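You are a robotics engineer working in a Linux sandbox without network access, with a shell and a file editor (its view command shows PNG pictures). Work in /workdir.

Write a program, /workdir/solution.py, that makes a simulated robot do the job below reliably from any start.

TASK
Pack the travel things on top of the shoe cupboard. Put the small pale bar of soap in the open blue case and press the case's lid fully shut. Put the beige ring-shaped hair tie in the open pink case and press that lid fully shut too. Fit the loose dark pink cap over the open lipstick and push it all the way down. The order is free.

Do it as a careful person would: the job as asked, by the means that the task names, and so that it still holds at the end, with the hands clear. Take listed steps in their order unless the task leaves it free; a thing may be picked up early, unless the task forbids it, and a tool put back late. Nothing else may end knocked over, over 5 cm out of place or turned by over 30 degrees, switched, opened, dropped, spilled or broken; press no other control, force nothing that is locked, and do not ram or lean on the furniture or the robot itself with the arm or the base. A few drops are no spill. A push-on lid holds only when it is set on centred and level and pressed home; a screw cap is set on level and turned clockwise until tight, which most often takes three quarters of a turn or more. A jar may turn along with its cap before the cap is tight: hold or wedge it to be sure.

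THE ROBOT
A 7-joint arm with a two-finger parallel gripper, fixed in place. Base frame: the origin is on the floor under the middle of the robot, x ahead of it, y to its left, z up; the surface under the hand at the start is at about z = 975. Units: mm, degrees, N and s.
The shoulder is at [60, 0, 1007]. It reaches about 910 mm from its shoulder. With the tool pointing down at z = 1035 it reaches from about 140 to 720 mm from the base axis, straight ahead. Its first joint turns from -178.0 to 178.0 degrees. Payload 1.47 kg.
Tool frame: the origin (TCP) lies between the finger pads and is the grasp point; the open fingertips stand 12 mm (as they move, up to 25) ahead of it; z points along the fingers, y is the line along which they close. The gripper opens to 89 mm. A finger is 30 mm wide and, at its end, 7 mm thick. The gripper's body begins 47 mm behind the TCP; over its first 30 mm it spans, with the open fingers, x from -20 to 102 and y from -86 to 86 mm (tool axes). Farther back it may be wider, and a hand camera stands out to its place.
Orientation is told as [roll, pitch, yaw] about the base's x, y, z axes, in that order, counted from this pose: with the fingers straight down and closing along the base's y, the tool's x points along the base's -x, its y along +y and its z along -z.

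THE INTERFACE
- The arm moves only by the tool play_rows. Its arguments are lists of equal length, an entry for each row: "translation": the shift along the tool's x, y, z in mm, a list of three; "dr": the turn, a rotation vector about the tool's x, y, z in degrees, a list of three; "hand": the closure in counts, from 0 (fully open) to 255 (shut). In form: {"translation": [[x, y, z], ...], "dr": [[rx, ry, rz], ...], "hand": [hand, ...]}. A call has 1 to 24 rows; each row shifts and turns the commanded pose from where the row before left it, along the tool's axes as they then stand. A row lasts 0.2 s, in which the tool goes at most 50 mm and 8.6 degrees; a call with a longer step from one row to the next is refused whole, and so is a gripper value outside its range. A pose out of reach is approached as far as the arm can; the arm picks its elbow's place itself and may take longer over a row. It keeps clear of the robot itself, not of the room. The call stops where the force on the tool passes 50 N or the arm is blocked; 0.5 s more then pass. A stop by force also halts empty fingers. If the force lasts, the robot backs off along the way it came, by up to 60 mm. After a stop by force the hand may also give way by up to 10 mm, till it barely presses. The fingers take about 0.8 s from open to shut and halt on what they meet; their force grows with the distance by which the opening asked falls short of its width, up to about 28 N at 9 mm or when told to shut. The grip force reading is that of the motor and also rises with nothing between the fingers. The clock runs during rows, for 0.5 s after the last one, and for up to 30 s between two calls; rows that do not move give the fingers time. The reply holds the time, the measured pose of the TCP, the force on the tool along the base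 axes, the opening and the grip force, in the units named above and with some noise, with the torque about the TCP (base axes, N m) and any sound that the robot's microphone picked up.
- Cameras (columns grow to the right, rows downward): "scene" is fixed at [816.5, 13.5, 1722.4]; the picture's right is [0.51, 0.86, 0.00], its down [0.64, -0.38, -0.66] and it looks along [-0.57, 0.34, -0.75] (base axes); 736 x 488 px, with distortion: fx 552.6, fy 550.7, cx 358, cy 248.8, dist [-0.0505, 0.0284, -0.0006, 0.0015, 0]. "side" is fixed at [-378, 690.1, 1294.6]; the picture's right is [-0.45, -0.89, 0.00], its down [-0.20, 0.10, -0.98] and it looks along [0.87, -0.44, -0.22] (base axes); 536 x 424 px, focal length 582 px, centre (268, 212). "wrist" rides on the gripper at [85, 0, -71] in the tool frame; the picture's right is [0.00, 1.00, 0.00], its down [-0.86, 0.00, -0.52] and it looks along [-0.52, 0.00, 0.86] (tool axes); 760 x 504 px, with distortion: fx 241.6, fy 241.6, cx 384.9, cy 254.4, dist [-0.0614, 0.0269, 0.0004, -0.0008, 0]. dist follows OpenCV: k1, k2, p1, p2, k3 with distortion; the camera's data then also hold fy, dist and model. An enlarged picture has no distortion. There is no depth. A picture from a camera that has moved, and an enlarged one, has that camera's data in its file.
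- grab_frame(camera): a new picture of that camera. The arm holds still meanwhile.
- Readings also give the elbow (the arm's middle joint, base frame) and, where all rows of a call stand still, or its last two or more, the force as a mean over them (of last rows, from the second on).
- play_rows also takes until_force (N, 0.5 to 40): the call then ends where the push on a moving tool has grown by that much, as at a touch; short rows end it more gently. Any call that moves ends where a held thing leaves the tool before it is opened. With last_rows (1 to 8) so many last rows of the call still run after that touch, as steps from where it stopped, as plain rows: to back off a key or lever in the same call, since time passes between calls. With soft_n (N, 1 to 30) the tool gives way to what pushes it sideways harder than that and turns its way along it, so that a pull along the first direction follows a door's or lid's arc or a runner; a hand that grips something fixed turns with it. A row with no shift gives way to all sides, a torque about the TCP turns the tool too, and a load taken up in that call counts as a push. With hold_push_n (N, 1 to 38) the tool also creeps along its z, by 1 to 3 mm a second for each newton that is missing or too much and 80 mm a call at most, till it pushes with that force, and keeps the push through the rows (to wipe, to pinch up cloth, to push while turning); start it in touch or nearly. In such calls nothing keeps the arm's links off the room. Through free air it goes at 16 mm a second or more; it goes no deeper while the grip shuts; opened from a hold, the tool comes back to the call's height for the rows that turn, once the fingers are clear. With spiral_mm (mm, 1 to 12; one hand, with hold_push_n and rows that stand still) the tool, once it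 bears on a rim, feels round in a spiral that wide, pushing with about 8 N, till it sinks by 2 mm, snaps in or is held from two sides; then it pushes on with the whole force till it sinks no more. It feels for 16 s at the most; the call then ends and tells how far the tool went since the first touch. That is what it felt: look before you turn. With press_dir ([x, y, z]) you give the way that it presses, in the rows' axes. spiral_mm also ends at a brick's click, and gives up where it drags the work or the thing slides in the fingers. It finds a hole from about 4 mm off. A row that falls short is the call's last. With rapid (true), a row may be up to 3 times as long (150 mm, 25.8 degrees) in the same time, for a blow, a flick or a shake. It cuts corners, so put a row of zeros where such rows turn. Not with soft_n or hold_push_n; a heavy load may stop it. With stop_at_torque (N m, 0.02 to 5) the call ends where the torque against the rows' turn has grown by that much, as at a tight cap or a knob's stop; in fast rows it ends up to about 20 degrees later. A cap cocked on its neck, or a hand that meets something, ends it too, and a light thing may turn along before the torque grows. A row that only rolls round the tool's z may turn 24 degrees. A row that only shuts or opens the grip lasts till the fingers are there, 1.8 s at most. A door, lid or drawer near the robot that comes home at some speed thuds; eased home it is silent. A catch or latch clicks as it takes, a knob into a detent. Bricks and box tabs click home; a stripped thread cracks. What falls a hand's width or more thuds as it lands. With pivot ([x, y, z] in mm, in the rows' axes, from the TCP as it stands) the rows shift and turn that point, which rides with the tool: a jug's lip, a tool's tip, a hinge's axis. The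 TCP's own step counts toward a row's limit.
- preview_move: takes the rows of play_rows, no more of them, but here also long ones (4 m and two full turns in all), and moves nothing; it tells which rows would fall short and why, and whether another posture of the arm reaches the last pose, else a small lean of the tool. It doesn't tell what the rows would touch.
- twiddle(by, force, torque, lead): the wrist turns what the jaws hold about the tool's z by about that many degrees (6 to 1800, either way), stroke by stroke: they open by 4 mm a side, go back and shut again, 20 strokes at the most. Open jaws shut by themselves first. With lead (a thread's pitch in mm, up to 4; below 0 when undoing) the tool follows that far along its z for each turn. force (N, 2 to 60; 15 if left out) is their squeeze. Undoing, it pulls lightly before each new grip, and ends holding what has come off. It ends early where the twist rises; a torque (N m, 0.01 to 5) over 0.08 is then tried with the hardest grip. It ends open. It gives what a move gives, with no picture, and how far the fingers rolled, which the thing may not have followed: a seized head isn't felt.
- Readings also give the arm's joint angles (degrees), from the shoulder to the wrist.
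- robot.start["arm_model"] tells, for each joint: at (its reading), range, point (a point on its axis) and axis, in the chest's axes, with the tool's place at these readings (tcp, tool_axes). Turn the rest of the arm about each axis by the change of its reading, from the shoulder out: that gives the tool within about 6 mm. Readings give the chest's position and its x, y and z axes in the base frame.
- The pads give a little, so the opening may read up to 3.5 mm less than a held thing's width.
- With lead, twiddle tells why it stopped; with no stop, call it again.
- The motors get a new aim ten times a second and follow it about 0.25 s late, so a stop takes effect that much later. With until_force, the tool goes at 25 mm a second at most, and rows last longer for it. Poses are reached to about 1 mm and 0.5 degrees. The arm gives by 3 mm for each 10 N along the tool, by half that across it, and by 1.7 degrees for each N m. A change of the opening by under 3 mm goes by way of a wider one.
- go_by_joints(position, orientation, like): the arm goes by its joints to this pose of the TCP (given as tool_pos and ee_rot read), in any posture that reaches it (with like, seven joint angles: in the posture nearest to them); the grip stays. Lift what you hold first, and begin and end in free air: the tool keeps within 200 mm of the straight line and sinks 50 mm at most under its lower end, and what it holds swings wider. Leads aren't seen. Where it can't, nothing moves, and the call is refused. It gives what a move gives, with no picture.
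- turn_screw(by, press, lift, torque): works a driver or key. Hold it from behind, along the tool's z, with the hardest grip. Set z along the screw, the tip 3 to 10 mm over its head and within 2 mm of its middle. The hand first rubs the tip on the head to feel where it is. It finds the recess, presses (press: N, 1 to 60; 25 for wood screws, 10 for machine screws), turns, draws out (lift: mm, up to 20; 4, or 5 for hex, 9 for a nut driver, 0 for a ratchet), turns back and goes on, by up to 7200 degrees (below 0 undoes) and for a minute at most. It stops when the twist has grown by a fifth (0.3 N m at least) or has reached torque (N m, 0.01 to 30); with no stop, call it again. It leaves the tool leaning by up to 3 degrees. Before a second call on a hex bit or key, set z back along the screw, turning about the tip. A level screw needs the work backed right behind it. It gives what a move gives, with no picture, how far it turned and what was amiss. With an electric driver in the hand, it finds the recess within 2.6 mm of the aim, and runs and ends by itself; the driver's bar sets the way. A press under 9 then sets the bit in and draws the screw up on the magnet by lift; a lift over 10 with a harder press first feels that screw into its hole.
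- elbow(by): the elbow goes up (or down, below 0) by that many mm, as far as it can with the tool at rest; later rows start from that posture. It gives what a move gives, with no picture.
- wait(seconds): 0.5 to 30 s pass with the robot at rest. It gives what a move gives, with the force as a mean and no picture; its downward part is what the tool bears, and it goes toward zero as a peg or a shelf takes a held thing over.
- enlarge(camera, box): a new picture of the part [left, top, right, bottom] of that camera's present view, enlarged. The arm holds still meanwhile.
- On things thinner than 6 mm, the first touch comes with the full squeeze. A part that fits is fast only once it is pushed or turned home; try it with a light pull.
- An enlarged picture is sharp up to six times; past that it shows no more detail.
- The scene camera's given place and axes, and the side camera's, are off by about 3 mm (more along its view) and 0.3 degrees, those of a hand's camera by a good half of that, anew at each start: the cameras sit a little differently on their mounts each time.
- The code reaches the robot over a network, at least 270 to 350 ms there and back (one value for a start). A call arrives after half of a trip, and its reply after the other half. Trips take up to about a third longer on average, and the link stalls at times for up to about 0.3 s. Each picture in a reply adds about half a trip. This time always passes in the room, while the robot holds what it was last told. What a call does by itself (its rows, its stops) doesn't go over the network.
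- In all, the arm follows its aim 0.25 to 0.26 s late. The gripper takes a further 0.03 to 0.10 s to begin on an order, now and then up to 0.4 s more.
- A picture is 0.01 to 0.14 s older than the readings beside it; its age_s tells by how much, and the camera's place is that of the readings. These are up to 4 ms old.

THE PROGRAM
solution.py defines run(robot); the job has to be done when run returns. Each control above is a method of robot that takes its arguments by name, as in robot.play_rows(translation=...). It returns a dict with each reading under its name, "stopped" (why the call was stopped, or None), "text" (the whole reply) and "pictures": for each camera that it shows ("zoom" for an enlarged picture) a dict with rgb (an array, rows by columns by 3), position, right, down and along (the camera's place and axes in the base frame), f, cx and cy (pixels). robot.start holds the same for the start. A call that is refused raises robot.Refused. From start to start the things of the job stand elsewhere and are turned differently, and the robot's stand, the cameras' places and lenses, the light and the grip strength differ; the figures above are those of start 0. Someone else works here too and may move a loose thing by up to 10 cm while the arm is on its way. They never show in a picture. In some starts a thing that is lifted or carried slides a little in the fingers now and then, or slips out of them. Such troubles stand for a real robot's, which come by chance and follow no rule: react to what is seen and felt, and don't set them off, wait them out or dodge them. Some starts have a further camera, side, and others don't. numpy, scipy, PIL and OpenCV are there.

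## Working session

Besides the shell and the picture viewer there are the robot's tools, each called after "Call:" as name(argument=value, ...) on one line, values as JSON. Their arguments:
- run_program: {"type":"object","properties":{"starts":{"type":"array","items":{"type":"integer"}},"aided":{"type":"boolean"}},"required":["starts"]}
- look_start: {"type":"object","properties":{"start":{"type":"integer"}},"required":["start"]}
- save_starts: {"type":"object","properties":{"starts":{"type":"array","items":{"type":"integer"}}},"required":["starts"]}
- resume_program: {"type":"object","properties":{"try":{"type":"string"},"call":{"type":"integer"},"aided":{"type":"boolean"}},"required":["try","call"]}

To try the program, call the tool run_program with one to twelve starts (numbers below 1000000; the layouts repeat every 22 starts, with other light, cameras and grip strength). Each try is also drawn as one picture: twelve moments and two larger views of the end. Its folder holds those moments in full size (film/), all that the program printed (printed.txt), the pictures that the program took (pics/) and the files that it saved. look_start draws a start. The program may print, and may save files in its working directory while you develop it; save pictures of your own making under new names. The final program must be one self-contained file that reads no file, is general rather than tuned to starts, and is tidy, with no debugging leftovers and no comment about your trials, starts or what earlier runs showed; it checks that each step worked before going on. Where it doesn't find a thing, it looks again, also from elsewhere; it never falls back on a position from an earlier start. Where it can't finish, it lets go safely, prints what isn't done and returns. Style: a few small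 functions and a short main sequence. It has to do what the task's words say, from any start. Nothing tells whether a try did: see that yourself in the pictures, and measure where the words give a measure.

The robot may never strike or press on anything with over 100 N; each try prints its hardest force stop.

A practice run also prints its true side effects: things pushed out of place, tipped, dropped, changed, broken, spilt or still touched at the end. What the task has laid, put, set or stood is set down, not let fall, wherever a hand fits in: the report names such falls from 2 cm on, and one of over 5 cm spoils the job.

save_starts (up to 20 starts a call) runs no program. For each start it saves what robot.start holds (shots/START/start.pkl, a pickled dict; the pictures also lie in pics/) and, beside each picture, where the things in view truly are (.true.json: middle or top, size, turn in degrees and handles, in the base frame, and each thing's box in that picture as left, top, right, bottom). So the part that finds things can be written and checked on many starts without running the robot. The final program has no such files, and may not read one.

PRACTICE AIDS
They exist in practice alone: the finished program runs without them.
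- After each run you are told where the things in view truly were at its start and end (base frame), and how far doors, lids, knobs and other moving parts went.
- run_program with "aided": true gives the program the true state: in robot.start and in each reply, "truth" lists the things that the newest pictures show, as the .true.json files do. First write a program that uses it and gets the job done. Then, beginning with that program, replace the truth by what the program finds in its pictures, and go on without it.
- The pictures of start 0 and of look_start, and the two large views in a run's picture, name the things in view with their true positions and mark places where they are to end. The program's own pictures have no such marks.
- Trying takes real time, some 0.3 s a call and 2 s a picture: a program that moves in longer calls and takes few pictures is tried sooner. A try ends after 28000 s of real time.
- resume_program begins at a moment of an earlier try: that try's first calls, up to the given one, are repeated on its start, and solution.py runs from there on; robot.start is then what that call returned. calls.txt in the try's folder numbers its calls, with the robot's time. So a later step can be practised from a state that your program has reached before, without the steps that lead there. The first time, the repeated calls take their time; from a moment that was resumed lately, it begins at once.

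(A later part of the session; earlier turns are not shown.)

```bash
cd /workdir/dev; cat p5_scene.py
```

```text
# ---------------------------------------------------------------- what is where
ENOUGH = {BLUE: 0.2, PINK: 0.2, SOAP: 0.32, TIE: 0.32, CAP: 0.38, LIPSTICK: 0.12}    # support of a true find


def nearest(poses, gap, points, load=None):
    """The least distance from the hand and its load, at any of these poses, to any of the points."""
    boxes, least = hand_boxes(gap), 1e6
    if load:
        local = (load.corners(load.pose) - load.pose[:3]) @ tool_axes(load.pose)
        boxes = np.vstack([boxes, [[local.min(0), local.max(0)]]])
    points = points[np.linalg.norm(points[:, :2] - poses[0][:2], axis=1) < 170 + 2 * np.hypot(*poses[0][4:])]
    for pose in poses:
        local = ((points - pose[:3]) @ tool_axes(pose))[:, None]
        least = (np.maximum(np.maximum(boxes[:, 0] - local, local - boxes[:, 1]), 0) ** 2).sum(2).min(initial=least)
    return np.sqrt(least)


class Scene:
    """Where the things stand, kept up to date from the wrist camera."""

    def __init__(self, arm):
        self.arm, self.places, self.stowed = arm, {}, set()
        self.least_room, self.stale, self.clutter = 8.0, False, np.empty((0, 3))
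        pictures = [arm.robot.start["pictures"][camera] for camera in ("wrist", "scene")]
        hand = box_corners(hand_boxes(arm.gap)[:11]) @ tool_axes(arm.aim).T + arm.aim[:3]
        self.top = Top([View(picture, white_point([picture]), hidden) for picture, hidden in zip(pictures, (hand, ()))])
        pictures = self.sweep(-40, 30)
        self.white, self.mount = white_point(pictures), CAMERA
        on_tool = [View(self.taken_at(np.zeros(6), picture), self.white) for picture in pictures]
        self.mount = CAMERA - fit("open pads", np.zeros((30, 5)), [3, 3, 3, 0, 0], on_tool, 0.4)[0][:3] * [1, -1, -1]
        views = [self.view(picture) for picture in pictures]
        self.top = Top(views)
        if not all([self.find(name, views) for name in THINGS]):
            self.survey()
        self.clutter = self.find_clutter(pictures)

    def picture(self):
        self.arm.settle()
        return {**self.arm.robot.grab_frame(camera="wrist")["pictures"]["wrist"], "pose": self.arm.aim}

    def close_up(self, point, half_height):
        """An enlarged picture round a point; half_height is in pixels of the plain one."""
        picture, half = self.picture(), half_height * np.array([1.5, 1])
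        middle = np.clip(self.view(picture).project(point), half, picture["rgb"].shape[1::-1] - half)
        reply = self.arm.robot.enlarge(camera="wrist", box=[int(edge) for edge in (*(middle - half), *(middle + half))])
        return {**reply["pictures"]["zoom"], "pose": picture["pose"]}

    def sweep(self, depth, lean):
        """Three pictures along the top, from that far behind its front edge."""
        top, pictures = self.top, []
        for side in (-190, 0, 190):
            point = SHOULDER + (top.front + depth) * top.out + side * top.right
            self.arm.go(within_reach(raised(hand_pose(point, top.facing, lean), 1225)))
            self.arm.raise_elbow()
            pictures.append(self.picture())
        return pictures

    def taken_at(self, pose, picture):
        """The picture, with its camera where it rides on the hand at that pose."""
        turn = tool_axes(pose) @ tool_axes(picture["pose"]).T
        axes = {axis: turn @ picture[axis] for axis in ("right", "down", "along")}
        return {**picture, **axes, "position": pose[:3] + tool_axes(pose) @ self.mount}

    def view(self, picture, hidden=()):
        """The view of a wrist picture, with the hand and its load masked."""
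        pose = picture["pose"]
        hidden = [*hidden, *(box_corners(hand_boxes(self.arm.gap)[:11]) @ tool_axes(pose).T + pose[:3])]
        if self.arm.load:
            hidden.append(self.arm.load.corners(pose))
        return View(self.taken_at(pose, picture), self.white, hidden)

    def loose(self):
        """The things that stand on the top by themselves."""
        held = self.arm.load and self.arm.load.name
        return [name for name in THINGS if name not in self.stowed and name != held]

    def bodies(self, *left_out):
        return [corners[0] for name, place in self.places.items() if name not in left_out
                for _, corners, _ in placed(name, place)]

    def case_under(self, point):
        """The case that a point is in or over, if any."""
        for case in set(CASES) & set(self.places):
            sides = unit(self.places[case][3] + np.array([0, 90])) @ (point - self.places[case][:3])
            if (np.abs(sides) < [31, 47]).all():
                return case
        return None

    def ground(self, point):
        """The height of what a thing at that point rests on."""
        case = self.case_under(point)
        return TOP + (0 if not case else FLOOR if self.places[case][4] else LID)

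    def find(self, name, views, radius=np.inf):
        """Find a thing anew within that radius of its last place. True if the views show it."""
        guess = self.places.get(name, np.array([*self.top.cells[0, 0], 0, 100 if name in CASES else 0]))
        guess = raised(guess, self.ground(guess[:3]) if len(views) == 1 and name not in CASES else TOP)
        cells = self.top.cells + (guess[2] - TOP) * UP
        near = np.linalg.norm(cells - guess[:3], axis=2) < radius
        place, score = locate(name, views, cells, near & (np.linalg.norm(cells - SHOULDER, axis=2) < 800), guess)
        if name == CAP:                  # its outline does not tell its ends apart
            place[3] = guess[3] + wrap(2 * (place[3] - guess[3])) / 2
        found = score >= ENOUGH[name] * (0.7 if np.linalg.norm((place - guess)[[0, 1, 4]]) < 6 else 1)
        if found:
            self.places[name] = place
        return found

    def survey(self):
        """Look over the whole top; while something is missing, also into the cases and from other sides."""
        missing = self.loose()
        for depth, lean in (130, 17), (-40, 30), (190, -5):
            self.arm.go(*self.way_out())
            views = [self.view(picture) for picture in self.sweep(depth, lean)]
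            missing = [name for name in missing if not self.find(name, views)]
            if LIPSTICK in missing and LIPSTICK in self.places and self.wears_cap(views):
                self.stowed |= {CAP, LIPSTICK}
            missing = [name for name in missing if name not in self.stowed and not self.find_at_cases(name)]
            if not missing:
                break
        self.places = {name: place for name, place in self.places.items() if name not in missing}
        self.stale = False

    def find_at_cases(self, name):
        """Look for a thing that is carried about in the open cases and on the shut ones. True if it is there."""
        for case in sorted(set(CASES) & set(self.places)) if name in HOSTS else ():
            self.face(case)
            self.places[name] = self.places[case] * [1, 1, 1, 1, 0]
            if self.find(name, [self.view(self.picture())], 50):
                return True
            del self.places[name]
        return False

    def face(self, case):
        """Bring the camera over the front of a case."""
        place = self.place(case)
        heading = azimuth(place) + np.clip(wrap(place[3] - azimuth(place)), -160, 160)
        self.travel(self.off_the_wall(raised(hand_pose(place[:3] - 45 * unit(heading), heading), self.hover())))

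    def wears_cap(self, views):
        place, score = fit(CAP, np.tile(shifted(self.places[LIPSTICK], 37 * UP), (40, 1)), [3, 3, 6, 0, 0], views)
        return score > ENOUGH[CAP] and place[2] > TOP + 22

    def find_clutter(self, pictures):
        """Points round whatever else stands on the top, such as shoes."""
        woody, seen = woodiness([self.view(picture, self.bodies()) for picture in pictures], self.top.cells)
        taken = cv2.morphologyEx(((seen > 0.9) & (woody < 0.5)).astype(np.uint8), cv2.MORPH_CLOSE, np.ones((2, 2)))
        taken = cv2.morphologyEx(taken, cv2.MORPH_OPEN, cv2.getStructuringElement(cv2.MORPH_ELLIPSE, (11, 11)))
        return np.vstack([self.top.cells[::2, ::2][taken[::2, ::2] > 0] + height * UP for height in (35, 70)])

    def place(self, name):
        if name not in self.places:
            self.stale = True
            raise Postponed(f"the {name} is nowhere to be seen")
        return self.places[name]

    def look(self, name):
        """Find this thing and its neighbours anew from here. True if all are about where they were."""
        before, picture = dict(self.places), self.picture()
        if not self.find(name, [self.view(picture)], 130):
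            raise Setback(f"the {name} is not where it was seen")
        if name == CAP and before[CAP][4] != 90:
            self.places[CAP][4] = 180 * mouth_up(self.places[CAP], self.view(picture))
        for other in set(self.loose()) & set(before) - {name}:
            views = [self.view(picture, self.bodies(other))]
            score, in_view = support(other, before[other], views, 2.5)
            if np.linalg.norm((before[other] - before[name])[:2]) < 220 and in_view > 0.7 and score < ENOUGH[other]:
                self.find(other, views, 130)
        return all(np.linalg.norm((self.places[other] - place)[:2]) < 8 for other, place in before.items())

    def still_there(self, name):
        """Whether a look from close by shows the thing where it was."""
        place, score = fit(name, self.places[name], [4, 4, 0, 3, 0], [self.view(self.picture())])
        return score > 0.6 * ENOUGH[name] and np.linalg.norm((place - self.places[name])[:2]) < 6

    def cap_slide(self, picture):
        """How far the held cap has slid between the pads, in tool axes, from the arcs of its mouth and its dome."""
        load = self.arm.load
        view = View(self.taken_at(load.pose, picture), self.white)
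        slides = np.mgrid[-8:8.1:0.25, 0:1, -8:8.1:0.25].reshape(3, -1).T
        places = (load.place[:3] + slides @ tool_axes(load.pose).T)[:, None]
        arc, inward = unit(load.pose[3] + np.arange(-55, 56, 5.0)), np.array([0, 1.5])
        mouth, dome = view.project(places + 10.2 * arc), view.project(places - 9.8 * arc + 41.2 * UP)
        shown = (view.edge(mouth, inward) * sample(view.likeness("plum"), mouth + 2 * inward)).mean(1)
        best = np.argmax(shown + view.edge(dome, inward).mean(1) - 0.01 * np.linalg.norm(slides, axis=1))
        if shown[best] < 0.3:
            raise Setback("the cap has slid too far in the fingers")
        return slides[best]

    # ------------------------------------------------------------ room for the hand

    def edges(self, name):
        """Points along the edges of a thing, and over a case's lid."""
        parts = SHAPES[name]
        if name in CASES:
            parts = [(None, np.linspace(corners, np.roll(corners, 1, 0), 9)[1:].reshape(-1, 3), kind)
                     for _, corners, kind in parts] + [(None, LID_FACE, "lid")]
        return np.vstack([corners[0] for _, corners, _ in placed(name, self.places[name], parts)])

    def obstacles(self, *left_out):
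        held = self.arm.load and self.arm.load.name
        return np.vstack([self.clutter, *(self.edges(name) for name in self.places if name not in (held, *left_out))])

    def hover(self):
        """The height at which the hand and its load pass over everything."""
        return self.obstacles()[:, 2].max(initial=TOP + 70) + 60

    def clearance(self, poses, gap, points, load=None):
        """The least room at any of these poses: to the points, the wall, the top and whatever stands past its ends."""
        corners, top = box_corners(hand_boxes(gap)), self.top
        hand = np.array([corners @ tool_axes(pose).T + pose[:3] - SHOULDER for pose in poses])
        return min(nearest(poses, gap, points, load), top.back - 2 - (hand @ top.out).max(),
                   top.ends[1] + 125 - (hand @ top.right).max(), hand[:, 10:, :, 2].min() + SHOULDER[2] - TOP)

    def sight(self, poses, name, points):
        """The room round the camera's lines of sight to a thing; a blocked view counts as little room."""
        eyes = [pose[:3] + tool_axes(pose) @ CAMERA for pose in poses[1:]]
        return max(cdist(np.linspace(eyes, self.places[name][:3] + 10 * UP, 20).reshape(-1, 3), points).min() - 8, 4.5)

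    def column(self, pose):
        """The way from a pose straight up to the hover height."""
        return [within_reach(raised(pose, z)) for z in np.linspace(pose[2], max(pose[2], self.hover()), 6)]

    def off_the_wall(self, pose):
        """The pose, drawn back so that the camera can swing round."""
        excess = max((pose[:3] - SHOULDER) @ self.top.out - self.top.back + 150, 0)
        return within_reach(np.array([*(pose[:3] - excess * self.top.out), pose[3], 0, 0]))

    def way_out(self):
        way = self.column(self.arm.aim)[1:]
        return [*way, self.off_the_wall(way[-1])]

    def travel(self, pose):
        """Go to the hover height over a pose."""
        over = self.column(pose)[-1]
        if np.abs(np.delete(over - self.arm.aim, 2)).max() > 15:
            self.arm.go(*self.way_out(), self.off_the_wall(over), over)
        else:
            self.arm.go(over)
```

```bash
cd /workdir/dev; cat -n p6_job.py
```

```text
     1	
     2	# ---------------------------------------------------------------- choosing how the hand comes in
     3	AMPLE = 13.0                             # room beyond this is worth nothing
     4	PITCHES = range(-25, 26, 5)
     5	STEEP = (-35, -30, 55, 60)
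     6	HEADINGS = np.arange(0, 360, 10.0)
     7	SEAT, RIM, CLEAR = 30.0, 45.5, 76.0      # heights of the cap's mouth: home, on the sleeve's rim, over the tip
     8	# How high on a standing thing the pads bear, and how high their lowest corner is then.
     9	HOLDS = {SOAP: (10, 5), TIE: (3, 0.5), CAP: (30, 17), LIPSTICK: (20, 5)}
    10	PAD = np.mgrid[-14:15, 0:1, -30:1].reshape(3, -1).T      # points on a pad's face, from the fingertip
    11	
    12	
    13	def attainable(pose, rise, slack=0):
    14	    """Whether the wrist turns that far, and the hand can rise straight from there."""
    15	    return abs(pose[3] - azimuth(pose)) <= 165 + slack and stretch(shifted(pose, rise * UP)) <= 640 + slack
    16	
    17	
    18	def choose(scene, options, room, rise):
    19	    """The best of some (penalty, pose, ...), by the room each leaves."""
    20	    slack = 4 * bool(scene.arm.load)     # a plan made before the grip is not given up for a few mm
    21	    turning = lambda pose: abs(pose[3] - azimuth(pose)) / 200 + 2.5 * (abs(pose[3] - scene.arm.aim[3]) > 8)
    22	    options = [(penalty + turning(pose), pose, *rest) for penalty, pose, *rest in options
    23	               if attainable(pose, rise, slack)]
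    24	    best, worth = None, -np.inf
    25	    for penalty, *option in sorted(options, key=lambda option: option[0]):
    26	        if AMPLE - penalty <= worth:
    27	            break
    28	        space = room(*option)
    29	        if space >= max(scene.least_room - slack, 1) and min(space, AMPLE) - penalty > worth:
    30	            best, worth = option, min(space, AMPLE) - penalty
    31	    return best
    32	
    33	
    34	def snug(room):
    35	    """Less room will do within a case, whose place is known from close by."""
    36	    return min(room + 4, 2 * room)
    37	
    38	
    39	def turned_over(pitch):
    40	    """The pitch at which a steep grip has turned its load by a quarter; any other grip keeps its pitch."""
    41	    return pitch - 90 * np.sign(pitch) * (pitch in STEEP)
    42	
    43	
    44	def grip_pose(name, place, heading, pitch, width):
    45	    if place[4] == 180 and pitch in STEEP:           # held so that it can be laid on its side
    46	        lying = np.array([*place[:3], heading + 180 * (pitch > 0), 90])
    47	        load = Load(name, lying, grip_pose(name, lying, heading, turned_over(pitch), width), pitch, width)
    48	        return load.pose_for(place[:3], heading, pitch)
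    49	    height, lowest = HOLDS[name]
    50	    contact = place[:3] + height * UP
    51	    if place[4] == 90:
    52	        contact, lowest = on_axis(name, place, height if width == 21 else width / 2), 1.5
    53	    pad = (PAD + fingertip(width - 3) * UP) @ tool_axes(hand_pose(contact, heading, pitch)).T
    54	    z = place[2] + lowest - pad[:, 2].min()
    55	    bearing = pad[np.abs(z + pad[:, 2] - contact[2]) < 1.5].mean(0)
    56	    return hand_pose([*(contact - bearing)[:2], z], heading, pitch)
    57	
    58	
    59	def opening_for(place, width):
    60	    """How far the fingers open round a thing; less within a case."""
    61	    return width + (8 if place[2] == TOP + FLOOR else 16)
    62	
    63	
    64	def plan_turn(scene, load):
    65	    """Where the hand sets a fallen thing down: upright, or else with room for the steep grip that comes next."""
    66	    top, points = scene.top, scene.obstacles(load.name)
    67	    spots = grid(top.facing, (top.front + 50, top.front + 151), (-240, top.ends[1] - 50), 50).reshape(-1, 3)
    68	    options = [(np.linalg.norm(spot - load.place[:3]) / 40, load.pose_for(spot, heading, turned_over(load.pitch)))
    69	               for spot in spots for heading in HEADINGS[::3]]
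    70	
    71	    def room(pose):
    72	        place, rooms = load.place_from(pose), [AMPLE]
    73	        if place[4]:
    74	            grips = [grip_pose(load.name, place, place[3] + 180 * (pitch < 0), pitch, 21) for pitch in (-30, 55)]
    75	            rooms = [scene.clearance([grip], 37, points) - 4 for grip in grips if attainable(grip, 30, -10)]
    76	        return min(max(rooms, default=-1), scene.clearance(scene.column(pose), load.width + 8, points, load))
    77	
    78	    return choose(scene, options, room, 30)
    79	
    80	
    81	def plan_lay(scene, load):
    82	    """Where the hand sets its load down in its case, or the cap on the lipstick: (pose,)."""
    83	    host, in_case = HOSTS[load.name], load.name != CAP
    84	    place, points = scene.place(host), scene.obstacles(load.name, host)
    85	    foot = place[:3] + (FLOOR if in_case else SEAT) * UP
    86	    options = [(0.4 * abs(pitch - load.pitch) + in_case * abs(wrap(turn)) / 120,
    87	                load.pose_for(foot, place[3] + turn, pitch))
    88	               for turn in HEADINGS for pitch in PITCHES if abs(pitch - load.pitch) <= 15 * in_case]
    89	
    90	    def room(pose):
    91	        way = scene.column(pose)
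    92	        gap = load.width + 4
    93	        at_host = snug(nearest(way, gap, scene.edges(host), load)) if in_case else scene.sight(way, host, points)
    94	        return min(scene.clearance(way, gap, points, load), at_host)
    95	
    96	    return choose(scene, options, room, CLEAR - SEAT + 2)
    97	
    98	
    99	def grips(name, place):
   100	    """The ways to take a thing: (heading, width between the pads, pitch, penalty)."""
   101	    if name == SOAP:
   102	        return [(place[3] + turn, width, pitch, abs(pitch) / 4 + 4 * (width == 32))
   103	                for turn, width in ((90, 53), (270, 53), (0, 32), (180, 32)) for pitch in PITCHES]
   104	    if place[4] == 90:
   105	        across = [(0, 21), (180, 21)] + [(90, 42), (270, 42)] * (name == CAP)
   106	        return ([(place[3] + 180 * (pitch < 0), 21, pitch, 0) for pitch in STEEP]
   107	                + [(place[3] + turn, width, pitch, 15 + width / 10 + abs(pitch) / 10)
   108	                   for turn, width in across for pitch in PITCHES])
   109	    width, dislike = (45, 0.5) if name == TIE else (21, 0.25)
   110	    return [(heading, width, pitch, -15 if pitch in STEEP else dislike * abs(pitch))
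   111	            for heading in HEADINGS for pitch in (*PITCHES, *(STEEP if place[4] else ()))]
   112	
   113	
   114	def plan_grip(scene, name):
   115	    """Where the hand takes a thing so that it can also set it down: (pose, pitch, width between the pads)."""
   116	    place, points, layable = scene.place(name), scene.obstacles(name), {}
   117	    points = points[points[:, 2] > place[2]]
   118	    options = [(penalty, grip_pose(name, place, heading, pitch, width), pitch, width)
   119	               for heading, width, pitch, penalty in grips(name, place)]
   120	
   121	    def room(pose, pitch, width):
   122	        way = scene.column(pose)
   123	        space = min(scene.clearance(way, opening_for(place, width), points), scene.sight(way, name, points))
   124	        space = snug(space) if place[2] == TOP + FLOOR else space
   125	        if space < scene.least_room or place[4] and pitch not in STEEP:
   126	            return space
   127	        if (pitch, width) not in layable:
   128	            layable[pitch, width] = (plan_turn if place[4] else plan_lay)(scene, Load(name, place, pose, pitch, width))
   129	        return space if layable[pitch, width] else -1
   130	
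   131	    return choose(scene, options, room, 15 if name in (SOAP, TIE) else 30)
   132	
   133	
   134	def plan_slide(scene, name, case):
   135	    """Where the shut fingers come down on a thing in a case, and where they have it in the middle: (pose, pose)."""
   136	    place, middle, points = scene.place(name), scene.place(case), scene.obstacles(name)
   137	    turn = wrap(2 * (middle[3] + 90 - place[3])) / 2 * (name == SOAP)
   138	    z = place[2] + SHAPES[name][0][1][:, 2].max() + fingertip(0)
   139	    starts = [hand_pose([*place[:2], z], middle[3] + heading) for heading in HEADINGS]
   140	    options = [(0, start, np.array([*middle[:2], z, start[3] + turn, 0, 0])) for start in starts]
   141	    room = lambda start, end: snug(scene.clearance([*scene.column(start), *scene.column(end)], 0, points))
   142	    return choose(scene, [option for option in options if attainable(option[2], 40)], room, 40)
   143	
   144	
   145	def lid_arc(case, heading):
   146	    """The way of the shut fingers from behind the open lid, over its arc, to just above the shut lid."""
   147	    front = unit(case[3])
   148	    hinge = case[:3] + HINGE[0] * front + HINGE[2] * UP
   149	    edges = [hinge + 58 * (np.cos(angle) * front + np.sin(angle) * UP) for angle in np.radians(np.linspace(118, 14, 9))]
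   150	    return [within_reach(hand_pose(edge - 15 * front + fingertip(0) * UP, heading)) for edge in edges]
   151	
   152	
   153	def plan_lid(scene, name):
   154	    """Where the fingers come down behind a lid: (pose, the arc from there)."""
   155	    case, points = scene.place(name), scene.obstacles(name)
   156	    arcs = [(turn, lid_arc(case, case[3] + turn)) for turn in range(0, 360, 15)]
   157	    options = [(3 * abs(np.sin(np.radians(turn))), arc[0], arc) for turn, arc in arcs]
   158	    room = lambda start, arc: scene.clearance([*scene.column(start), *arc, shifted(arc[-1], -14 * UP)], 0, points)
   159	    return choose(scene, options, room, -30)
   160	
   161	
   162	def descend(scene, pose):
   163	    """Come down to a pose through what should be free air."""
   164	    way = [step for step in scene.column(pose)[::-1] if pose[2] + 2 < step[2] < scene.arm.aim[2]]
   165	    scene.arm.go(*way, pose, until_force=4)
   166	
   167	
   168	def approach(scene, name, plan, above=None):
   169	    """Hover over a planned pose, and come to that far above it, till fresh looks at the thing bear the plan out."""
   170	    confirmed = False
   171	    for _ in range(7):
   172	        chosen = plan()
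   173	        if not chosen:
   174	            raise Postponed(f"there is no room for the hand at the {name}")
   175	        scene.travel(chosen[0])
   176	        if not confirmed:
   177	            confirmed = scene.look(name)
   178	            continue
   179	        descend(scene, within_reach(shifted(chosen[0], (above or 0) * UP)))
   180	        confirmed = not above or scene.still_there(name)
   181	        if confirmed:
   182	            return chosen
   183	    raise Setback(f"the {name} does not stay where it was seen")
   184	
   185	
   186	def lower(arm, pose, beyond):
   187	    """Go on down to a pose, and feel on beyond it. Return how far above the pose the hand stopped."""
   188	    if not arm.move(shifted(pose, 8 * UP), until_force=3):
   189	        arm.move(shifted(pose, -beyond * UP), step=2, until_force=2)
   190	    return arm.reading["tool_pos"][2] - pose[2]
   191	
   192	
   193	# ---------------------------------------------------------------- the steps
   194	
   195	def pick(scene, name):
   196	    arm = scene.arm
   197	
   198	    def plan():
   199	        chosen = plan_grip(scene, name)
   200	        arm.opening = opening_for(scene.place(name), chosen[2]) if chosen else arm.opening
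   201	        return chosen
   202	
   203	    pose, pitch, width = approach(scene, name, plan, 42)
   204	    if lower(arm, pose, 9 * (name == TIE)) > 4:
   205	        raise Setback(f"the fingers met something above the {name}")
   206	    if name == TIE:
   207	        arm.go(shifted(arm.aim, 2 * UP))
   208	    arm.fingers(width - 14)
   209	    if not arm.holds or arm.gap > width + 4:
   210	        arm.let_go()
   211	        raise Setback(f"the fingers missed the {name}")
   212	    pose, place = arm.measured(), scene.place(name).copy()
   213	    closing = tool_axes(pose)[:, 1]
   214	    place[:2] += closing[:2] * ((pose[:3] - place[:3]) @ closing)
   215	    arm.load = Load(name, place, pose, pitch, width)
   216	
   217	
   218	def release(scene):
   219	    """Open the fingers, note where the load now is, and lift the hand clear."""
   220	    arm, load = scene.arm, scene.arm.load
   221	    place = load.place_from(arm.measured())
   222	    scene.places[load.name] = raised(place, scene.ground(place[:3]))
   223	    arm.let_go()
   224	    arm.go(*scene.column(arm.aim), step=20)
   225	
   226	
   227	def touch_down(scene, pose):
   228	    scene.travel(pose)
   229	    descend(scene, within_reach(shifted(pose, 20 * UP)))
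   230	    lower(scene.arm, pose, 10)
   231	
   232	
   233	def set_down(scene, pose):
   234	    touch_down(scene, pose)
   235	    release(scene)
   236	
   237	
   238	def put_in(scene, case):
   239	    load = scene.arm.load
   240	    pose, = approach(scene, case, lambda: plan_lay(scene, load), 42)
   241	    if lower(scene.arm, pose, 10) > 15:
   242	        raise Setback(f"the {load.name} did not reach the floor of the {case}")
   243	    release(scene)
   244	
   245	
   246	def check_inside(scene, name, case):
   247	    scene.face(case)
   248	    scene.look(name)
   249	    if scene.case_under(scene.place(name)[:3]) != case:
   250	        raise Setback(f"the {name} is not in the {case}")
   251	    scene.stowed.add(name)
   252	
   253	
   254	def slide_to_middle(scene, name, case):
   255	    """Bring a thing that has fallen into a case to where the fingers fit round it."""
   256	    arm = scene.arm
   257	    for _ in range(3):
   258	        scene.face(case)
   259	        scene.look(case)
   260	        scene.look(name)
   261	        offset = scene.place(name) - scene.place(case)
   262	        if np.linalg.norm(offset[:2]) < 3 and (name == TIE or abs(np.cos(np.radians(offset[3]))) < 0.25):
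   263	            return
   264	        chosen = plan_slide(scene, name, case)
   265	        if not chosen:
   266	            return
   267	        arm.opening = 0
   268	        touch_down(scene, chosen[0])
   269	        arm.move(raised(chosen[1], arm.aim[2]), step=3, hold_push_n=2)
   270	        arm.go(*scene.column(arm.aim))
   271	
   272	
   273	def press(arm, depth, force):
   274	    """Press down with the shut fingers till the force is reached, and ease off. Return their height over the top."""
   275	    arm.move(shifted(arm.aim, -depth * UP), step=1.5, until_force=force)
   276	    height = arm.reading["tool_pos"][2] - fingertip(0) - TOP
   277	    arm.move(shifted(arm.aim, 5 * UP), step=5)
   278	    return height
   279	
   280	
   281	def shut_lid(scene, case):
   282	    arm = scene.arm
   283	    arm.opening = 0
   284	    _, arc = approach(scene, case, lambda: plan_lid(scene, case))
   285	    arm.heard = ""
   286	    arm.go(*arc[1:], step=5, until_force=12)
   287	    for depth, force in (24, 10), (12, 22):
   288	        if 38.5 < press(arm, depth, force) < 40.5 and force > 20 or "click" in arm.heard:
   289	            break
   290	    else:
   291	        raise Setback(f"the lid of the {case} did not click shut")
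   292	    scene.places[case][4] = 0
   293	    scene.stowed.add(case)
   294	    arm.go(*scene.column(arm.aim))
   295	
   296	
   297	def pack(scene, name, case):
   298	    """A thing that has fallen into its case is laid in anew, as long as there is room to."""
   299	    if name not in scene.stowed:
   300	        within = scene.case_under(scene.place(name)[:3])
   301	        if within != case or scene.least_room > 3:
   302	            if within and scene.place(within)[4]:
   303	                slide_to_middle(scene, name, within)
   304	            pick(scene, name)
   305	            put_in(scene, case)
   306	        check_inside(scene, name, case)
   307	    shut_lid(scene, case)
   308	
   309	
   310	def find_mouth(scene):
   311	    """Look aslant at one end of the fallen cap: down across a hollow end it gets lighter again."""
   312	    place, top = scene.place(CAP), scene.top
   313	    if (SHOULDER + (top.front + 150) * top.out - place[:3]) @ unit(place[3]) < 0:
   314	        place[3] += 180
   315	    offset = 170 * unit(place[3])
   316	    eye = hand_pose(place[:3] + offset, top.facing, 15 - offset @ top.out / 10)
   317	    scene.travel(shifted(eye, -tool_axes(eye) @ CAMERA))
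   318	    view = scene.view(scene.close_up(place[:3] + 10 * UP, 45))
   319	    place[:], score = fit(CAP, np.tile(place, (30, 1)), [4, 4, 0, 8, 0], [view], 0.3)
   320	    if score < 0.7 * ENOUGH[CAP]:
   321	        raise Setback("the fallen cap is not where it was seen")
   322	    across = on_axis(CAP, place, 0) + np.outer(np.arange(10, -7, -1), UP)
   323	    lightness = sample(view.logs[..., 1], view.project(across[None]))[0]
   324	    if (lightness - np.minimum.accumulate(lightness)).max() < 0.15:
   325	        place[3] += 180
   326	
   327	
   328	def cap_offset(scene):
   329	    """From the held cap's mouth to its place over the lipstick, both measured in one enlarged picture."""
   330	    arm, load = scene.arm, scene.arm.load
   331	    picture = scene.close_up(arm.aim[:3] + 30 * tool_axes(arm.aim)[:, 2], 88)
   332	    mouth = carried(load.place[:3], load.pose, arm.aim) + tool_axes(arm.aim) @ scene.cap_slide(picture)
   333	    views = [scene.view(picture)]
   334	    lipstick, score = fit(LIPSTICK, scene.place(LIPSTICK), [4, 4, 0, 0, 0], views)
   335	    if score < 2 * ENOUGH[LIPSTICK]:
   336	        raise Setback("the lipstick is no longer under the cap")
   337	    sleeve, score = fit("sleeve", np.tile(lipstick, (100, 1)), [1.2, 1.2, 0, 0, 0], views, 0.2)
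   338	    scene.places[LIPSTICK] = sleeve if score > 0.15 else lipstick
   339	    return scene.places[LIPSTICK][:3] + CLEAR * UP - mouth
   340	
   341	
   342	def put_cap_on(scene):
   343	    arm = scene.arm
   344	    approach(scene, LIPSTICK, lambda: plan_lay(scene, arm.load), CLEAR - SEAT)
   345	    for _ in range(5):
   346	        offset = cap_offset(scene)
   347	        arm.go(shifted(arm.aim, offset), step=5, until_force=4)
   348	        if np.linalg.norm(offset[:2]) < 1.2:
   349	            break
   350	    else:
   351	        raise Setback("the cap does not come in line with the lipstick")
   352	    home, arm.heard = arm.aim[2] - CLEAR + SEAT, ""
   353	    arm.move(raised(arm.aim, home + 4), step=2.5, until_force=2)
   354	    if arm.aim[2] > home + RIM - SEAT + 7:
   355	        raise Setback("the cap met the tip of the lipstick")
   356	    arm.move(rest=4, hold_push_n=15, spiral_mm=3, press_dir=(-UP @ tool_axes(arm.aim)).tolist())
   357	    if "snap" not in arm.heard and abs(arm.aim[2] - home) > 8:
   358	        raise Setback("the cap does not go over the sleeve")
   359	    release(scene)
   360	    scene.stowed |= {CAP, LIPSTICK}
   361	
   362	
   363	def press_cap(scene):
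   364	    arm, points = scene.arm, scene.obstacles(CAP, LIPSTICK)
   365	    tip = scene.place(LIPSTICK)[:3] + (RIM + 48) * UP
   366	    poses = [within_reach(hand_pose(tip + fingertip(0) * UP, heading)) for heading in HEADINGS]
   367	    options = [(0, shifted(pose, tip - pose[:3] - fingertip(0) * tool_axes(pose)[:, 2])) for pose in poses]
   368	    chosen = choose(scene, options, lambda pose: scene.clearance(scene.column(shifted(pose, -25 * UP)), 0, points), -20)
   369	    if not chosen:
   370	        raise Postponed("there is no room for the hand over the cap")
   371	    arm.opening = 0
   372	    scene.travel(*chosen)
   373	    descend(scene, *chosen)
   374	    if abs(press(arm, 30, 16) - SEAT - 41) > 1.5 and "snap" not in arm.heard:
   375	        scene.stowed -= {CAP, LIPSTICK}
   376	        raise Setback("the cap is not all the way down")
   377	
   378	
   379	def cap_lipstick(scene):
   380	    """What has fallen over is first stood on its foot again, a quarter turn at a time."""
   381	    for _ in range(7):
   382	        if CAP in scene.stowed:
   383	            break
   384	        name = LIPSTICK if scene.place(LIPSTICK)[4] else CAP
   385	        if name == CAP and scene.place(CAP)[4] == 90:
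   386	            find_mouth(scene)
   387	        pick(scene, name)
   388	        if not scene.arm.load.place[4]:
   389	            put_cap_on(scene)
   390	        elif chosen := plan_turn(scene, scene.arm.load):
   391	            set_down(scene, *chosen)
   392	        else:
   393	            raise Postponed(f"there is no room to stand the {name} up")
   394	    else:
   395	        raise Postponed("the fallen cap or lipstick does not come upright")
   396	    if "snap" not in scene.arm.heard:
   397	        press_cap(scene)
   398	
   399	
   400	# ---------------------------------------------------------------- the job
   401	
   402	def clear_hands(scene):
   403	    """Put back whatever is still held, and rise."""
   404	    if scene.arm.load:
   405	        set_down(scene, scene.arm.load.pose)
   406	    scene.arm.go(*scene.way_out())
   407	
   408	
   409	def persist(scene, step, *details):
   410	    """Try a step a few times, with empty hands and a new look round after each setback. True if it worked."""
   411	    for _ in range(5):
   412	        try:
   413	            if scene.arm.load or scene.stale:
   414	                clear_hands(scene)
   415	                scene.survey()
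   416	            step(scene, *details)
   417	            return True
   418	        except Setback as setback:
   419	            print(setback)
   420	            if isinstance(setback, Postponed):
   421	                break
   422	            scene.stale = True
   423	    return False
   424	
   425	
   426	def run(robot):
   427	    todo = {"the soap in the shut blue case": (pack, SOAP, BLUE),
   428	            "the hair tie in the shut pink case": (pack, TIE, PINK),
   429	            "the cap on the lipstick": (cap_lipstick,)}
   430	    try:
   431	        scene = Scene(Arm(robot))
   432	        for scene.least_room in (8, 4, 1.5):
   433	            for goal, step in list(todo.items()):
   434	                if persist(scene, *step):
   435	                    del todo[goal]
   436	        persist(scene, clear_hands)
   437	    except (Setback, robot.Refused) as trouble:
   438	        print(trouble)
   439	    for goal in todo:
   440	        print("not done:", goal)
```

```bash
cd /workdir; cat dev/t_drop.py dev/dbg.py dev/lg2.sh dev/vw.py; ls runs | tail -30
```

```text
# ======== practice only: open the fingers at random while carrying
_DROPS = {SOAP: 1, TIE: 1, CAP: 2}
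_real_getattr = _Proxy.__getattr__
def _dropping(s, name):
    call = _real_getattr(s, name)
    if name != 'play_rows': return call
    def wrapped(**kw):
        sc = _S.get('scene'); ld = sc and sc.arm.load
        rng = _S.setdefault('rng', np.random.default_rng(int(abs(s.start['pictures']['wrist']['rgb'][::7, ::7].sum())) + SEED))
        n = len(kw['hand'])
        if ld and _DROPS.get(ld.name) and 'hold_push_n' not in kw and s.last['tool_pos'][2] + 50 * (n > 12) > 1060 and sc.arm.holds and n >= 4 and not ld.place[4]:
            rows = [k for k in range(4 * (n > 12), n - 2) if rng.random() < HAZARD]
            if rows:
                k = rows[0]; _DROPS[ld.name] -= 1; h = kw['hand'][0]
                kw['hand'] = [h] * k + [max(h - 75, 0)] * 2 + [h] * (n - k - 2)
                _log('TESTDROP', ld.name, 'row', k, 'of', n)
                r = call(**kw)
                if sc.arm.opening + 2.5 < r['finger_gap']: r = call(translation=[[0, 0, 0]] * 4, dr=[[0, 0, 0]] * 4, hand=[h] * 4)
                s.last = r; return r
        s.last = call(**kw); return s.last
    return wrapped
_Proxy.__getattr__ = _dropping
_Proxy.last = {'tool_pos': [0, 0, 0]}
SEED, HAZARD = 1, 0.07

# ======== practice harness
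import pickle, time, traceback
_LOG = []; _S = {'T': {}, 'n': 0, 't': 0.0, 'pic': 0}
_NM = {'guest soap': SOAP, 'hair tie': TIE, 'lipstick cap': CAP, 'lipstick': LIPSTICK}
def _log(*a): _LOG.append('%3d %6.1f ' % (_S['n'], _S['t']) + ' '.join(str(np.round(x, 1).tolist()) if isinstance(x, np.ndarray) else '%.2f' % x if isinstance(x, float) else str(x) for x in a))
def _truth(r):
    _S['fresh'] = set()
    for t in r.get('truth') or []:
        if 'top' in t: continue
        n = _NM.get(t['name'])
        if t['name'] == 'travel soap case':
            sc = _S.get('scene'); P = sc.places if sc else {}
            n = min(CASES, key=lambda c: np.hypot(*(P[c][:2] - t['centre'][:2]))) if all(c in P for c in CASES) else None
        if n:
            new = np.array([*t['centre'], t['yaw'] - 90 * (n in CASES), t['tilt']], float); old = _S['T'].get(n)
            sc = _S.get('scene'); held = sc and sc.arm.load and sc.arm.load.name == n
            if old is not None and not held and (np.linalg.norm((new - old)[:3]) > 2.5 or abs(new[4] - old[4]) > 3): _log('  TRUTH', n, old, '->', new)
            _S['T'][n] = new; _S['fresh'].add(n)
_STD = ('time','tool_pos','ee_rot','ft_force','wrist_torque','finger_gap','finger_force','joint angles','elbow','chest position','chest axes',"joints allow a turn about the tool's z of",'mean force')
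class _Proxy:
    def __init__(s, robot): s.r = robot; s.start = robot.start; s.Refused = robot.Refused; _truth(robot.start)
    def resumed(s):
        if 'scene' not in (s.start.get('pictures') or {}):
            s.start = {**s.r.wait(seconds=0.5), 'pictures': {c: s.r.grab_frame(camera=c)['pictures'][c] for c in ('wrist', 'scene')}}
        return s
    def __getattr__(s, name):
        def call(**kw):
            r = getattr(s.r, name)(**kw); _S['n'] += 1; _S['t'] = r.get('time', _S['t'])
            if r.get('pictures'):
                _truth(r); p = dict(list(r['pictures'].values())[0]); p['rgb'] = cv2.imencode('.png', p['rgb'])[1]; sc = _S.get('scene'); p['pose'] = sc and sc.arm.aim
                st = sc and dict(places={k: v.copy() for k, v in sc.places.items()}, white=getattr(sc, 'white', None), mount=getattr(sc, 'mount', None), gap=sc.arm.gap, aim=sc.arm.aim, load=sc.arm.load and dict(vars(sc.arm.load)))
                pickle.dump((p, st, dict(_S['T'])), open('v%03d.pk' % _S['n'], 'wb'))
            elif name != 'preview_move':
                ex = [l[:260] for l in r['text'].split('\n') if l.split(':')[0] not in _STD and not l.startswith('mean')]
                _log('    .', len(kw.get('hand', [])), {k: v for k, v in kw.items() if k not in ('translation', 'dr', 'hand')} or '', r.get('tool_pos'), 'F', r.get('ft_force'), 'g', r.get('finger_gap'), r.get('finger_force'), 'j', *[round(r['joint angles'][i]) for i in (0,1,2,3,6)], name if name != 'play_rows' else '', *(['!!'] + ex if ex else []))
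            return r
        return call
def _wrap(owner, name, after=None, before=None):
    g = globals(); f = g[name] if owner is None else getattr(owner, name)
    def w(*a, **k):
        if before: before(*a, **k)
        try: r = f(*a, **k)
        except Setback as e:
            if not getattr(e, 'seen', 0) and name not in ('plan_lay',): e.seen = 1; _log('SETBACK', name, e)
            raise
        if after: after(r, *a, **k)
        return r
    g.__setitem__(name, w) if owner is None else setattr(owner, name, w)
def _err(n, p):
    if n not in _S['T']: return ''
    t = _S['T'][n]; a = wrap(p[3] - t[3]) if n in CASES else wrap(2 * (p[3] - t[3])) / 2 if n == SOAP else 0
    return 'err %.1f %.0f%s' % (np.hypot(*(p - t)[:2]), a, '' if n in _S['fresh'] else ' (old)')
def _fitlog(r, name, seeds, spread, views, *a):
    sc = _S.get('scene'); ld = sc and sc.arm.load
    if ld and ld.name == name:
        t = _S['T'].get(name); ex = ''
        if name in _S['fresh']: ex = ('true centre', (t[:3] - sc.arm.aim[:3]) @ tool_axes(sc.arm.aim), 'est', (ld.corners(ld.pose).mean(0) + (r[0] - ld.place)[:3] - ld.pose[:3]) @ tool_axes(ld.pose), 'tilt', t[4])
        _log('  inhand', name, r[1].item(), 'shift', (r[0] - ld.place)[:3] @ tool_axes(ld.pose), *ex)
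    else: _log('  fit', name, len(views), r[1].item(), r[0], _err(LIPSTICK if name == 'sleeve' else name, r[0]))
_wrap(None, 'fit', _fitlog)
_wrap(Scene, '__init__', lambda r, s, arm: (_log('top', s.top.facing, s.top.front, s.top.ends, 'mount', s.mount - CAMERA, 'white', s.white * 10, 'clutter', len(s.clutter)), pickle.dump((s.places, s.clutter, {k: v for k, v in vars(s.top).items()}), open('scene.pk', 'wb'))), lambda s, arm: _S.__setitem__('scene', s))
_wrap(Scene, 'still_there', lambda r, *a: r or _log('NOT THERE'))
_wrap(Scene, 'survey', before=lambda s: _log('SURVEY'))
_wrap(None, 'approach', lambda r, scene, name, plan, *a: _log('plan', name, r[0], 'rel', float(r[0][3] - azimuth(r[0])), *[x for x in r[1:] if not isinstance(x, list)]))
_wrap(None, 'lower', lambda r, *a: _log('  lowered', float(r)))
for _n in [n for n in ('pick', 'put_in', 'check_inside', 'shut_lid', 'cap_lipstick', 'press_cap', 'find_mouth', 'set_down', 'put_cap_on', 'slide_to_middle') if n in globals()]:
    _wrap(None, _n, before=lambda scene, *a, _n=_n: _log('==', _n, *a))
def _sl(r, s, pic):
    ld = s.arm.load; t = _S['T'].get(CAP); ex = ()
    if CAP in _S['fresh']: ex = ('err', (ld.place[:3] + 21 * UP - ld.pose[:3]) @ tool_axes(ld.pose) + r - (t[:3] - s.arm.aim[:3]) @ tool_axes(s.arm.aim), 'tilt', t[4])
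    _log('  slide', r, *ex)
_wrap(Scene, 'cap_slide', _sl)
_wrap(Scene, 'look')
_wrap(Arm, 'go')
_wrap(None, 'cap_offset', lambda r, scene: _log('  offset', r @ tool_axes(scene.arm.aim)))
_wrap(None, 'press', lambda r, *a: _log('  pressed to', float(r)))
_run = run
def run(robot):
    t0 = time.time()
    try: _run(_Proxy(robot).resumed())
    except Exception: _log('CRASH', traceback.format_exc()); print(traceback.format_exc()[-600:])
    _log('END real %.0f' % (time.time() - t0)); open('log.txt', 'w').write('\n'.join(_LOG) + '\n')
#!/bin/sh
# lg2.sh dir from to : brief log
awk -v a=${2:-0} -v b=${3:-9999} '$1>=a && $1<=b' $1/log.txt | grep -vE "elbow|^ *[0-9]+ +[0-9.]+ +\. |fit (lipstick|pink case|blue case|sleeve) " | cut -c1-${W:-170}
import sys,pickle; sys.path.insert(0,'/workdir/dev')
from sol import *
def get(f):
    p,st,T=pickle.load(open(f,'rb')); p['rgb']=cv2.imdecode(p['rgb'],1); p.setdefault('pose',st['aim'])
    class A: pass
    sc=Scene.__new__(Scene); sc.arm=A(); sc.arm.gap=st['gap']; sc.arm.aim=st['aim']; sc.arm.load=None; sc.white=st['white'] if st['white'] is not None else np.ones(3); sc.mount=st['mount'] if st['mount'] is not None else CAMERA; sc.places=st['places']; sc.stowed=set()
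    if st['load']: sc.arm.load=Load.__new__(Load); vars(sc.arm.load).update(st['load'])
    return p,sc,T
def outline(im,v,c,col=(0,255,0)): cv2.polylines(im,[(cv2.convexHull(v.project(c).astype(np.float32))*16).astype(np.int32)],True,col,1,cv2.LINE_AA,4)
def tile(ims,n,W,out='/workdir/dev/t1.png'):
    ims=[cv2.resize(i,(W,int(W*504/760)),interpolation=cv2.INTER_AREA) for i in ims]
    while len(ims)%n: ims.append(ims[0]*0)
    cv2.imwrite(out,np.vstack([np.hstack(ims[i:i+n]) for i in range(0,len(ims),n)]))
if __name__=='__main__':
    ims=[]
    for f in sys.argv[3:]:
        p,sc,T=get(f); im=p['rgb'][:,:,::-1].copy(); v=sc.view(p); ld=sc.arm.load
        for n,pl in sc.places.items():
            if ld and ld.name==n: outline(im,v,ld.corners(p['pose']),(255,255,0))
            elif np.linalg.norm(pl[:2]-v.eye[:2])<300:
                for _,c,_ in placed(n,pl): outline(im,v,c[0])
        cv2.putText(im,f[-16:-3],(4,24),0,0.8,(0,255,255),2); ims.append(im)
    tile(ims,int(sys.argv[1]),int(sys.argv[2]))
019_start102
019_start103
019_start104
019_start105
019_start106
019_start107
019_start108
019_start109
019_start110
019_start111
020_start200
020_start201
020_start202
020_start203
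020_start204
020_start205
020_start206
020_start207
020_start208
020_start209
020_start210
020_start211
021_start0
021_start1
021_start10
021_start3
021_start5
021_start6
021_start7
021_start9
```

```bash
cd /workdir; cat runs/021_start5/printed.txt | head -30; grep -n "== cap_lipstick" runs/021_start5/log.txt | head -2; awk '/== cap_lipstick/{f=1} f' runs/021_start5/log.txt | grep -vE "elbow|fit (pink case|blue case|sleeve) " | cut -c1-190 | head -70
```

```text
the hair tie slipped out of the fingers
the cap slipped out of the fingers
there is no room for the hand at the cap
the cap is not where it was seen
the cap is not where it was seen
the cap is not where it was seen
the cap is not where it was seen
the cap is not where it was seen
the cap is not where it was seen
the cap is not where it was seen
the cap is not where it was seen
the cap is not where it was seen
the cap is not where it was seen
not done: the cap on the lipstick
165:119  243.2 == cap_lipstick
197:142  287.8 == cap_lipstick
119  243.2 == cap_lipstick
119  243.2 == pick cap
120  249.2     . 24  [350.2, 462.0, 1104.6] F [-0.8, -0.1, 1.0] g 36.70 0.10 j 43 16 19 75 -91 
121  252.4     . 10  [439.4, 527.3, 1103.3] F [0.4, -0.4, 0.8] g 36.70 0.10 j 46 36 22 48 -138 
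122  253.6     . 2  [439.3, 527.3, 1103.6] F [0.1, 0.4, -0.6] g 36.70 0.00 j 46 36 22 48 -138 
123  253.6   fit cap 1 0.66 [442.9, 528.5, 975.0, 152.3, 0.0] err 0.5 0
124  255.5     . 1  [440.5, 527.7, 1105.1] F [0.2, -0.4, -0.5] g 36.70 0.00 j 46 36 22 47 -139 
125  258.2     . 5 {'until_force': 4} [440.4, 527.4, 1062.4] F [0.0, -0.1, 0.4] g 36.70 0.30 j 45 32 19 61 -138 
126  259.4     . 2  [440.2, 527.6, 1061.9] F [0.5, -0.2, -0.6] g 36.70 0.20 j 45 32 19 61 -138 
127  259.4   fit cap 1 0.66 [442.5, 528.4, 975.0, 147.9, 0.0] err 0.6 0
127  259.4 plan cap [440.6, 527.6, 1019.1, 200.0, 9.4, 3.4] rel 145.80 -10 21
128  262.3     . 1 {'until_force': 3} [440.4, 526.9, 1026.9] F [0.2, 0.8, -0.7] g 36.70 0.00 j 43 31 20 69 -137 
129  263.9     . 4 {'until_force': 2} [441.2, 528.0, 1018.8] F [-0.3, 0.5, -1.0] g 36.70 0.00 j 43 31 19 70 -137 
129  263.9   lowered -0.25
130  266.1     . 5  [441.2, 527.1, 1018.5] F [1.1, -0.5, -0.4] g 20.80 27.60 j 43 31 20 71 -137 
130  266.1 == put_cap_on
131  270.5     . 17  [544.8, 279.2, 1106.6] F [0.4, 0.4, 1.5] g 8.20 0.00 j 18 13 15 79 -160  !! heard: thud stopped in row 17: the held thing left the tool; the commanded pose is now the me
132  272.6     . 5  [544.5, 279.3, 1104.4] F [-0.3, 0.0, 0.8] g 16.70 0.10 j 18 14 15 79 -160 
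132  272.6 SETBACK go the cap slipped out of the fingers
133  273.8     . 1  [545.0, 279.3, 1104.2] F [0.0, 0.0, -0.6] g 16.70 0.10 j 19 19 15 70 -160 
133  273.8 SURVEY
134  279.1     . 22  [261.8, 469.3, 1223.1] F [0.5, 0.6, -0.1] g 16.70 0.20 j 40 0 30 80 24 
135  280.3     . 2  [261.7, 469.1, 1223.3] F [0.1, -1.4, -0.3] g 16.70 0.00 j 40 0 30 80 24 
136  280.3   TRUTH cap [443.0, 528.0, 996.0, -135.0, 0.0] -> [444.0, 352.0, 985.0, -72.0, 90.0]
137  282.8     . 5  [393.6, 336.9, 1225.2] F [0.0, 0.7, 0.2] g 16.70 0.00 j 29 -10 14 90 -2 
138  284.0     . 2  [393.9, 336.7, 1225.3] F [-0.1, 0.3, -0.2] g 16.70 0.00 j 29 -10 14 90 -2 
140  286.5     . 5  [532.2, 201.7, 1224.9] F [-0.6, -0.5, -0.4] g 16.70 0.20 j 19 0 1 79 -25 
141  287.8     . 2  [531.9, 202.4, 1225.2] F [-0.4, 0.0, -0.4] g 16.70 0.10 j 19 0 1 79 -25 
142  287.8   fit cap 3 0.30 [546.7, 278.6, 975.0, 36.1, 0.0] err 126.3 0
142  287.8   fit cap 3 0.56 [442.8, 353.1, 975.0, 16.6, 90.0] err 1.6 0
142  287.8   fit lipstick 3 0.31 [546.0, 279.0, 975.0, 195.1, 0.0] err 2.2 0
142  287.8   fit lipstick 3 0.20 [567.3, 259.4, 975.0, 136.1, 90.0] err 26.8 0
142  287.8 == cap_lipstick
142  287.8 == find_mouth
143  293.6     . 16  [252.5, 276.4, 1104.8] F [0.9, -0.4, -0.3] g 16.70 0.00 j 38 -54 14 146 1 
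144  294.9     . 2  [252.5, 276.3, 1104.8] F [0.4, -0.8, 0.0] g 16.70 0.00 j 38 -54 14 146 1 
146  294.9   fit cap 1 0.72 [443.5, 352.1, 975.0, 198.5, 90.0] err 0.5 0
146  294.9 == pick cap
147  301.1     . 15  [435.3, 350.0, 1107.0] F [-0.1, -0.1, -0.8] g 37.00 0.20 j 28 8 16 85 26 
148  303.1     . 2  [435.2, 350.1, 1106.1] F [-0.3, 0.2, 0.3] g 37.00 0.10 j 28 8 16 85 26 
149  303.1   fit cap 1 0.69 [442.9, 351.9, 975.0, 378.5, 90.0] err 1.1 0
150  305.0     . 1  [434.5, 348.0, 1104.3] F [-0.1, 0.3, -0.9] g 37.00 0.10 j 28 8 16 86 26 
151  308.3     . 5 {'until_force': 4} [434.1, 348.2, 1042.8] F [0.2, -0.1, -0.4] g 37.00 0.00 j 28 6 16 97 26 
152  309.6     . 2  [434.0, 348.2, 1043.0] F [0.8, -0.6, -0.3] g 37.00 0.10 j 28 6 16 97 26 
153  309.6   fit cap 1 0.77 [443.4, 352.0, 975.0, 378.2, 90.0] err 0.6 0
153  309.6 plan cap [434.2, 349.0, 1001.5, 18.5, 0.0, 0.0] rel -24.52 0 21
154  312.4     . 1 {'until_force': 3} [433.6, 349.3, 1008.6] F [-0.3, 1.0, -0.6] g 37.00 0.00 j 28 7 16 102 27 
155  314.1     . 4 {'until_force': 2} [434.1, 349.6, 1001.6] F [0.5, -0.6, 0.1] g 37.00 0.00 j 28 7 16 103 27 
155  314.1   lowered 0.10
156  316.3     . 5  [434.1, 349.6, 1001.3] F [-0.3, 0.0, -0.1] g 20.80 27.90 j 28 7 16 103 27 
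156  316.3 == set_down [417.4, 342.6, 1001.4, -60.0, 0.0, -0.0]
157  320.8     . 17  [417.3, 342.4, 1104.8] F [-0.2, 0.0, -0.9] g 20.80 28.30 j 31 4 14 90 105 
158  325.0     . 5 {'until_force': 4} [417.2, 342.0, 1021.5] F [-0.2, -0.9, 0.1] g 20.80 28.10 j 30 3 14 104 104 
159  326.3     . 1 {'until_force': 3} [416.9, 342.6, 1009.5] F [-0.3, 0.2, -1.0] g 20.80 28.10 j 30 4 14 106 104 
160  328.4     . 9 {'until_force': 2} [417.0, 343.1, 1001.0] F [-1.3, 0.4, 1.2] g 20.80 28.00 j 30 4 14 107 105  !! stopped in row 6: the force on the tool changed by as much as was asked; t
160  328.4   lowered -0.35
161  330.5     . 5  [417.0, 343.1, 1001.0] F [-0.2, 0.2, 0.3] g 28.80 0.10 j 30 4 14 107 105 
162  333.4     . 10  [416.8, 342.6, 1104.7] F [-0.3, -0.3, 0.0] g 28.80 0.00 j 30 4 14 90 105 
162  333.4 == find_mouth
163  338.0     . 19  [282.2, 440.1, 1104.4] F [0.7, 0.1, 1.0] g 28.80 0.20 j 38 -6 26 103 19 
164  339.3     . 2  [281.8, 440.4, 1104.6] F [0.0, 0.2, -0.6] g 28.80 0.10 j 38 -6 26 103 19 
165  339.3   TRUTH cap [444.0, 352.0, 985.0, -72.0, 90.0] -> [422.0, 334.0, 985.0, -150.0, 90.0]
166  339.3   fit cap 1 0.70 [421.8, 333.0, 975.0, 119.8, 90.0] err 1.0 0
166  339.3 == pick cap
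167  346.3     . 23  [413.8, 346.6, 1105.4] F [-0.7, 0.5, -0.7] g 36.60 0.10 j 41 16 24 78 -59 
168  347.6     . 2  [414.3, 346.2, 1105.4] F [0.7, 0.2, 0.2] g 36.60 0.10 j 41 17 24 78 -59 
169  347.6   fit cap 1 0.55 [552.0, 273.2, 975.0, 318.7, 90.0] err 143.5 0
169  347.6 SETBACK approach there is no room for the hand at the cap
169  347.6 == cap_lipstick
169  347.6 == find_mouth
```

```bash
cd /workdir; sh dev/lg2.sh runs/021_start5 169 215 | head -50; python dev/vw.py 2 600 runs/021_start5/v166.pk runs/021_start5/v169.pk runs/021_start5/v146.pk runs/021_start5/v149.pk
```

```text
169  347.6   fit cap 1 0.55 [552.0, 273.2, 975.0, 318.7, 90.0] err 143.5 0
169  347.6 SETBACK approach there is no room for the hand at the cap
169  347.6 == cap_lipstick
169  347.6 == find_mouth
173  354.4   fit cap 1 0.37 [554.8, 271.6, 975.0, 500.9, 90.0] err 146.7 0
173  354.4 == pick cap
176  363.3   fit cap 1 0.14 [558.3, 275.1, 975.0, 698.4, 90.0] err 148.5 0
176  363.3 SETBACK look the cap is not where it was seen
177  366.5 SURVEY
186  378.6   fit cap 3 0.55 [420.6, 334.8, 975.0, 661.1, 90.0] err 1.6 0
186  378.6   fit cap 3 0.30 [415.0, 343.6, 975.0, 544.7, 0.0] err 11.9 0
186  378.6 == cap_lipstick
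186  378.6 == find_mouth
190  385.9   fit cap 1 0.70 [422.1, 332.8, 975.0, 839.4, 90.0] err 1.2 0
190  385.9 == pick cap
193  392.9   fit cap 1 0.54 [551.7, 273.6, 975.0, 1038.2, 90.0] err 143.1 0
197  404.7   fit cap 1 0.19 [557.5, 279.2, 975.0, 1074.6, 90.0] err 146.2 0
197  404.7 SETBACK look the cap is not where it was seen
198  407.9 SURVEY
207  419.8   fit cap 3 0.54 [420.5, 334.6, 975.0, 1021.5, 90.0] err 1.6 0
207  419.8   fit cap 3 0.31 [415.0, 343.7, 975.0, 1120.6, 0.0] err 12.0 0
207  419.8 == cap_lipstick
207  419.8 == find_mouth
211  426.6   fit cap 1 0.69 [421.9, 332.9, 975.0, 1199.5, 90.0] err 1.1 0
211  426.6 == pick cap
214  433.6   fit cap 1 0.54 [551.7, 273.9, 975.0, 1399.0, 90.0] err 143.0 0
```

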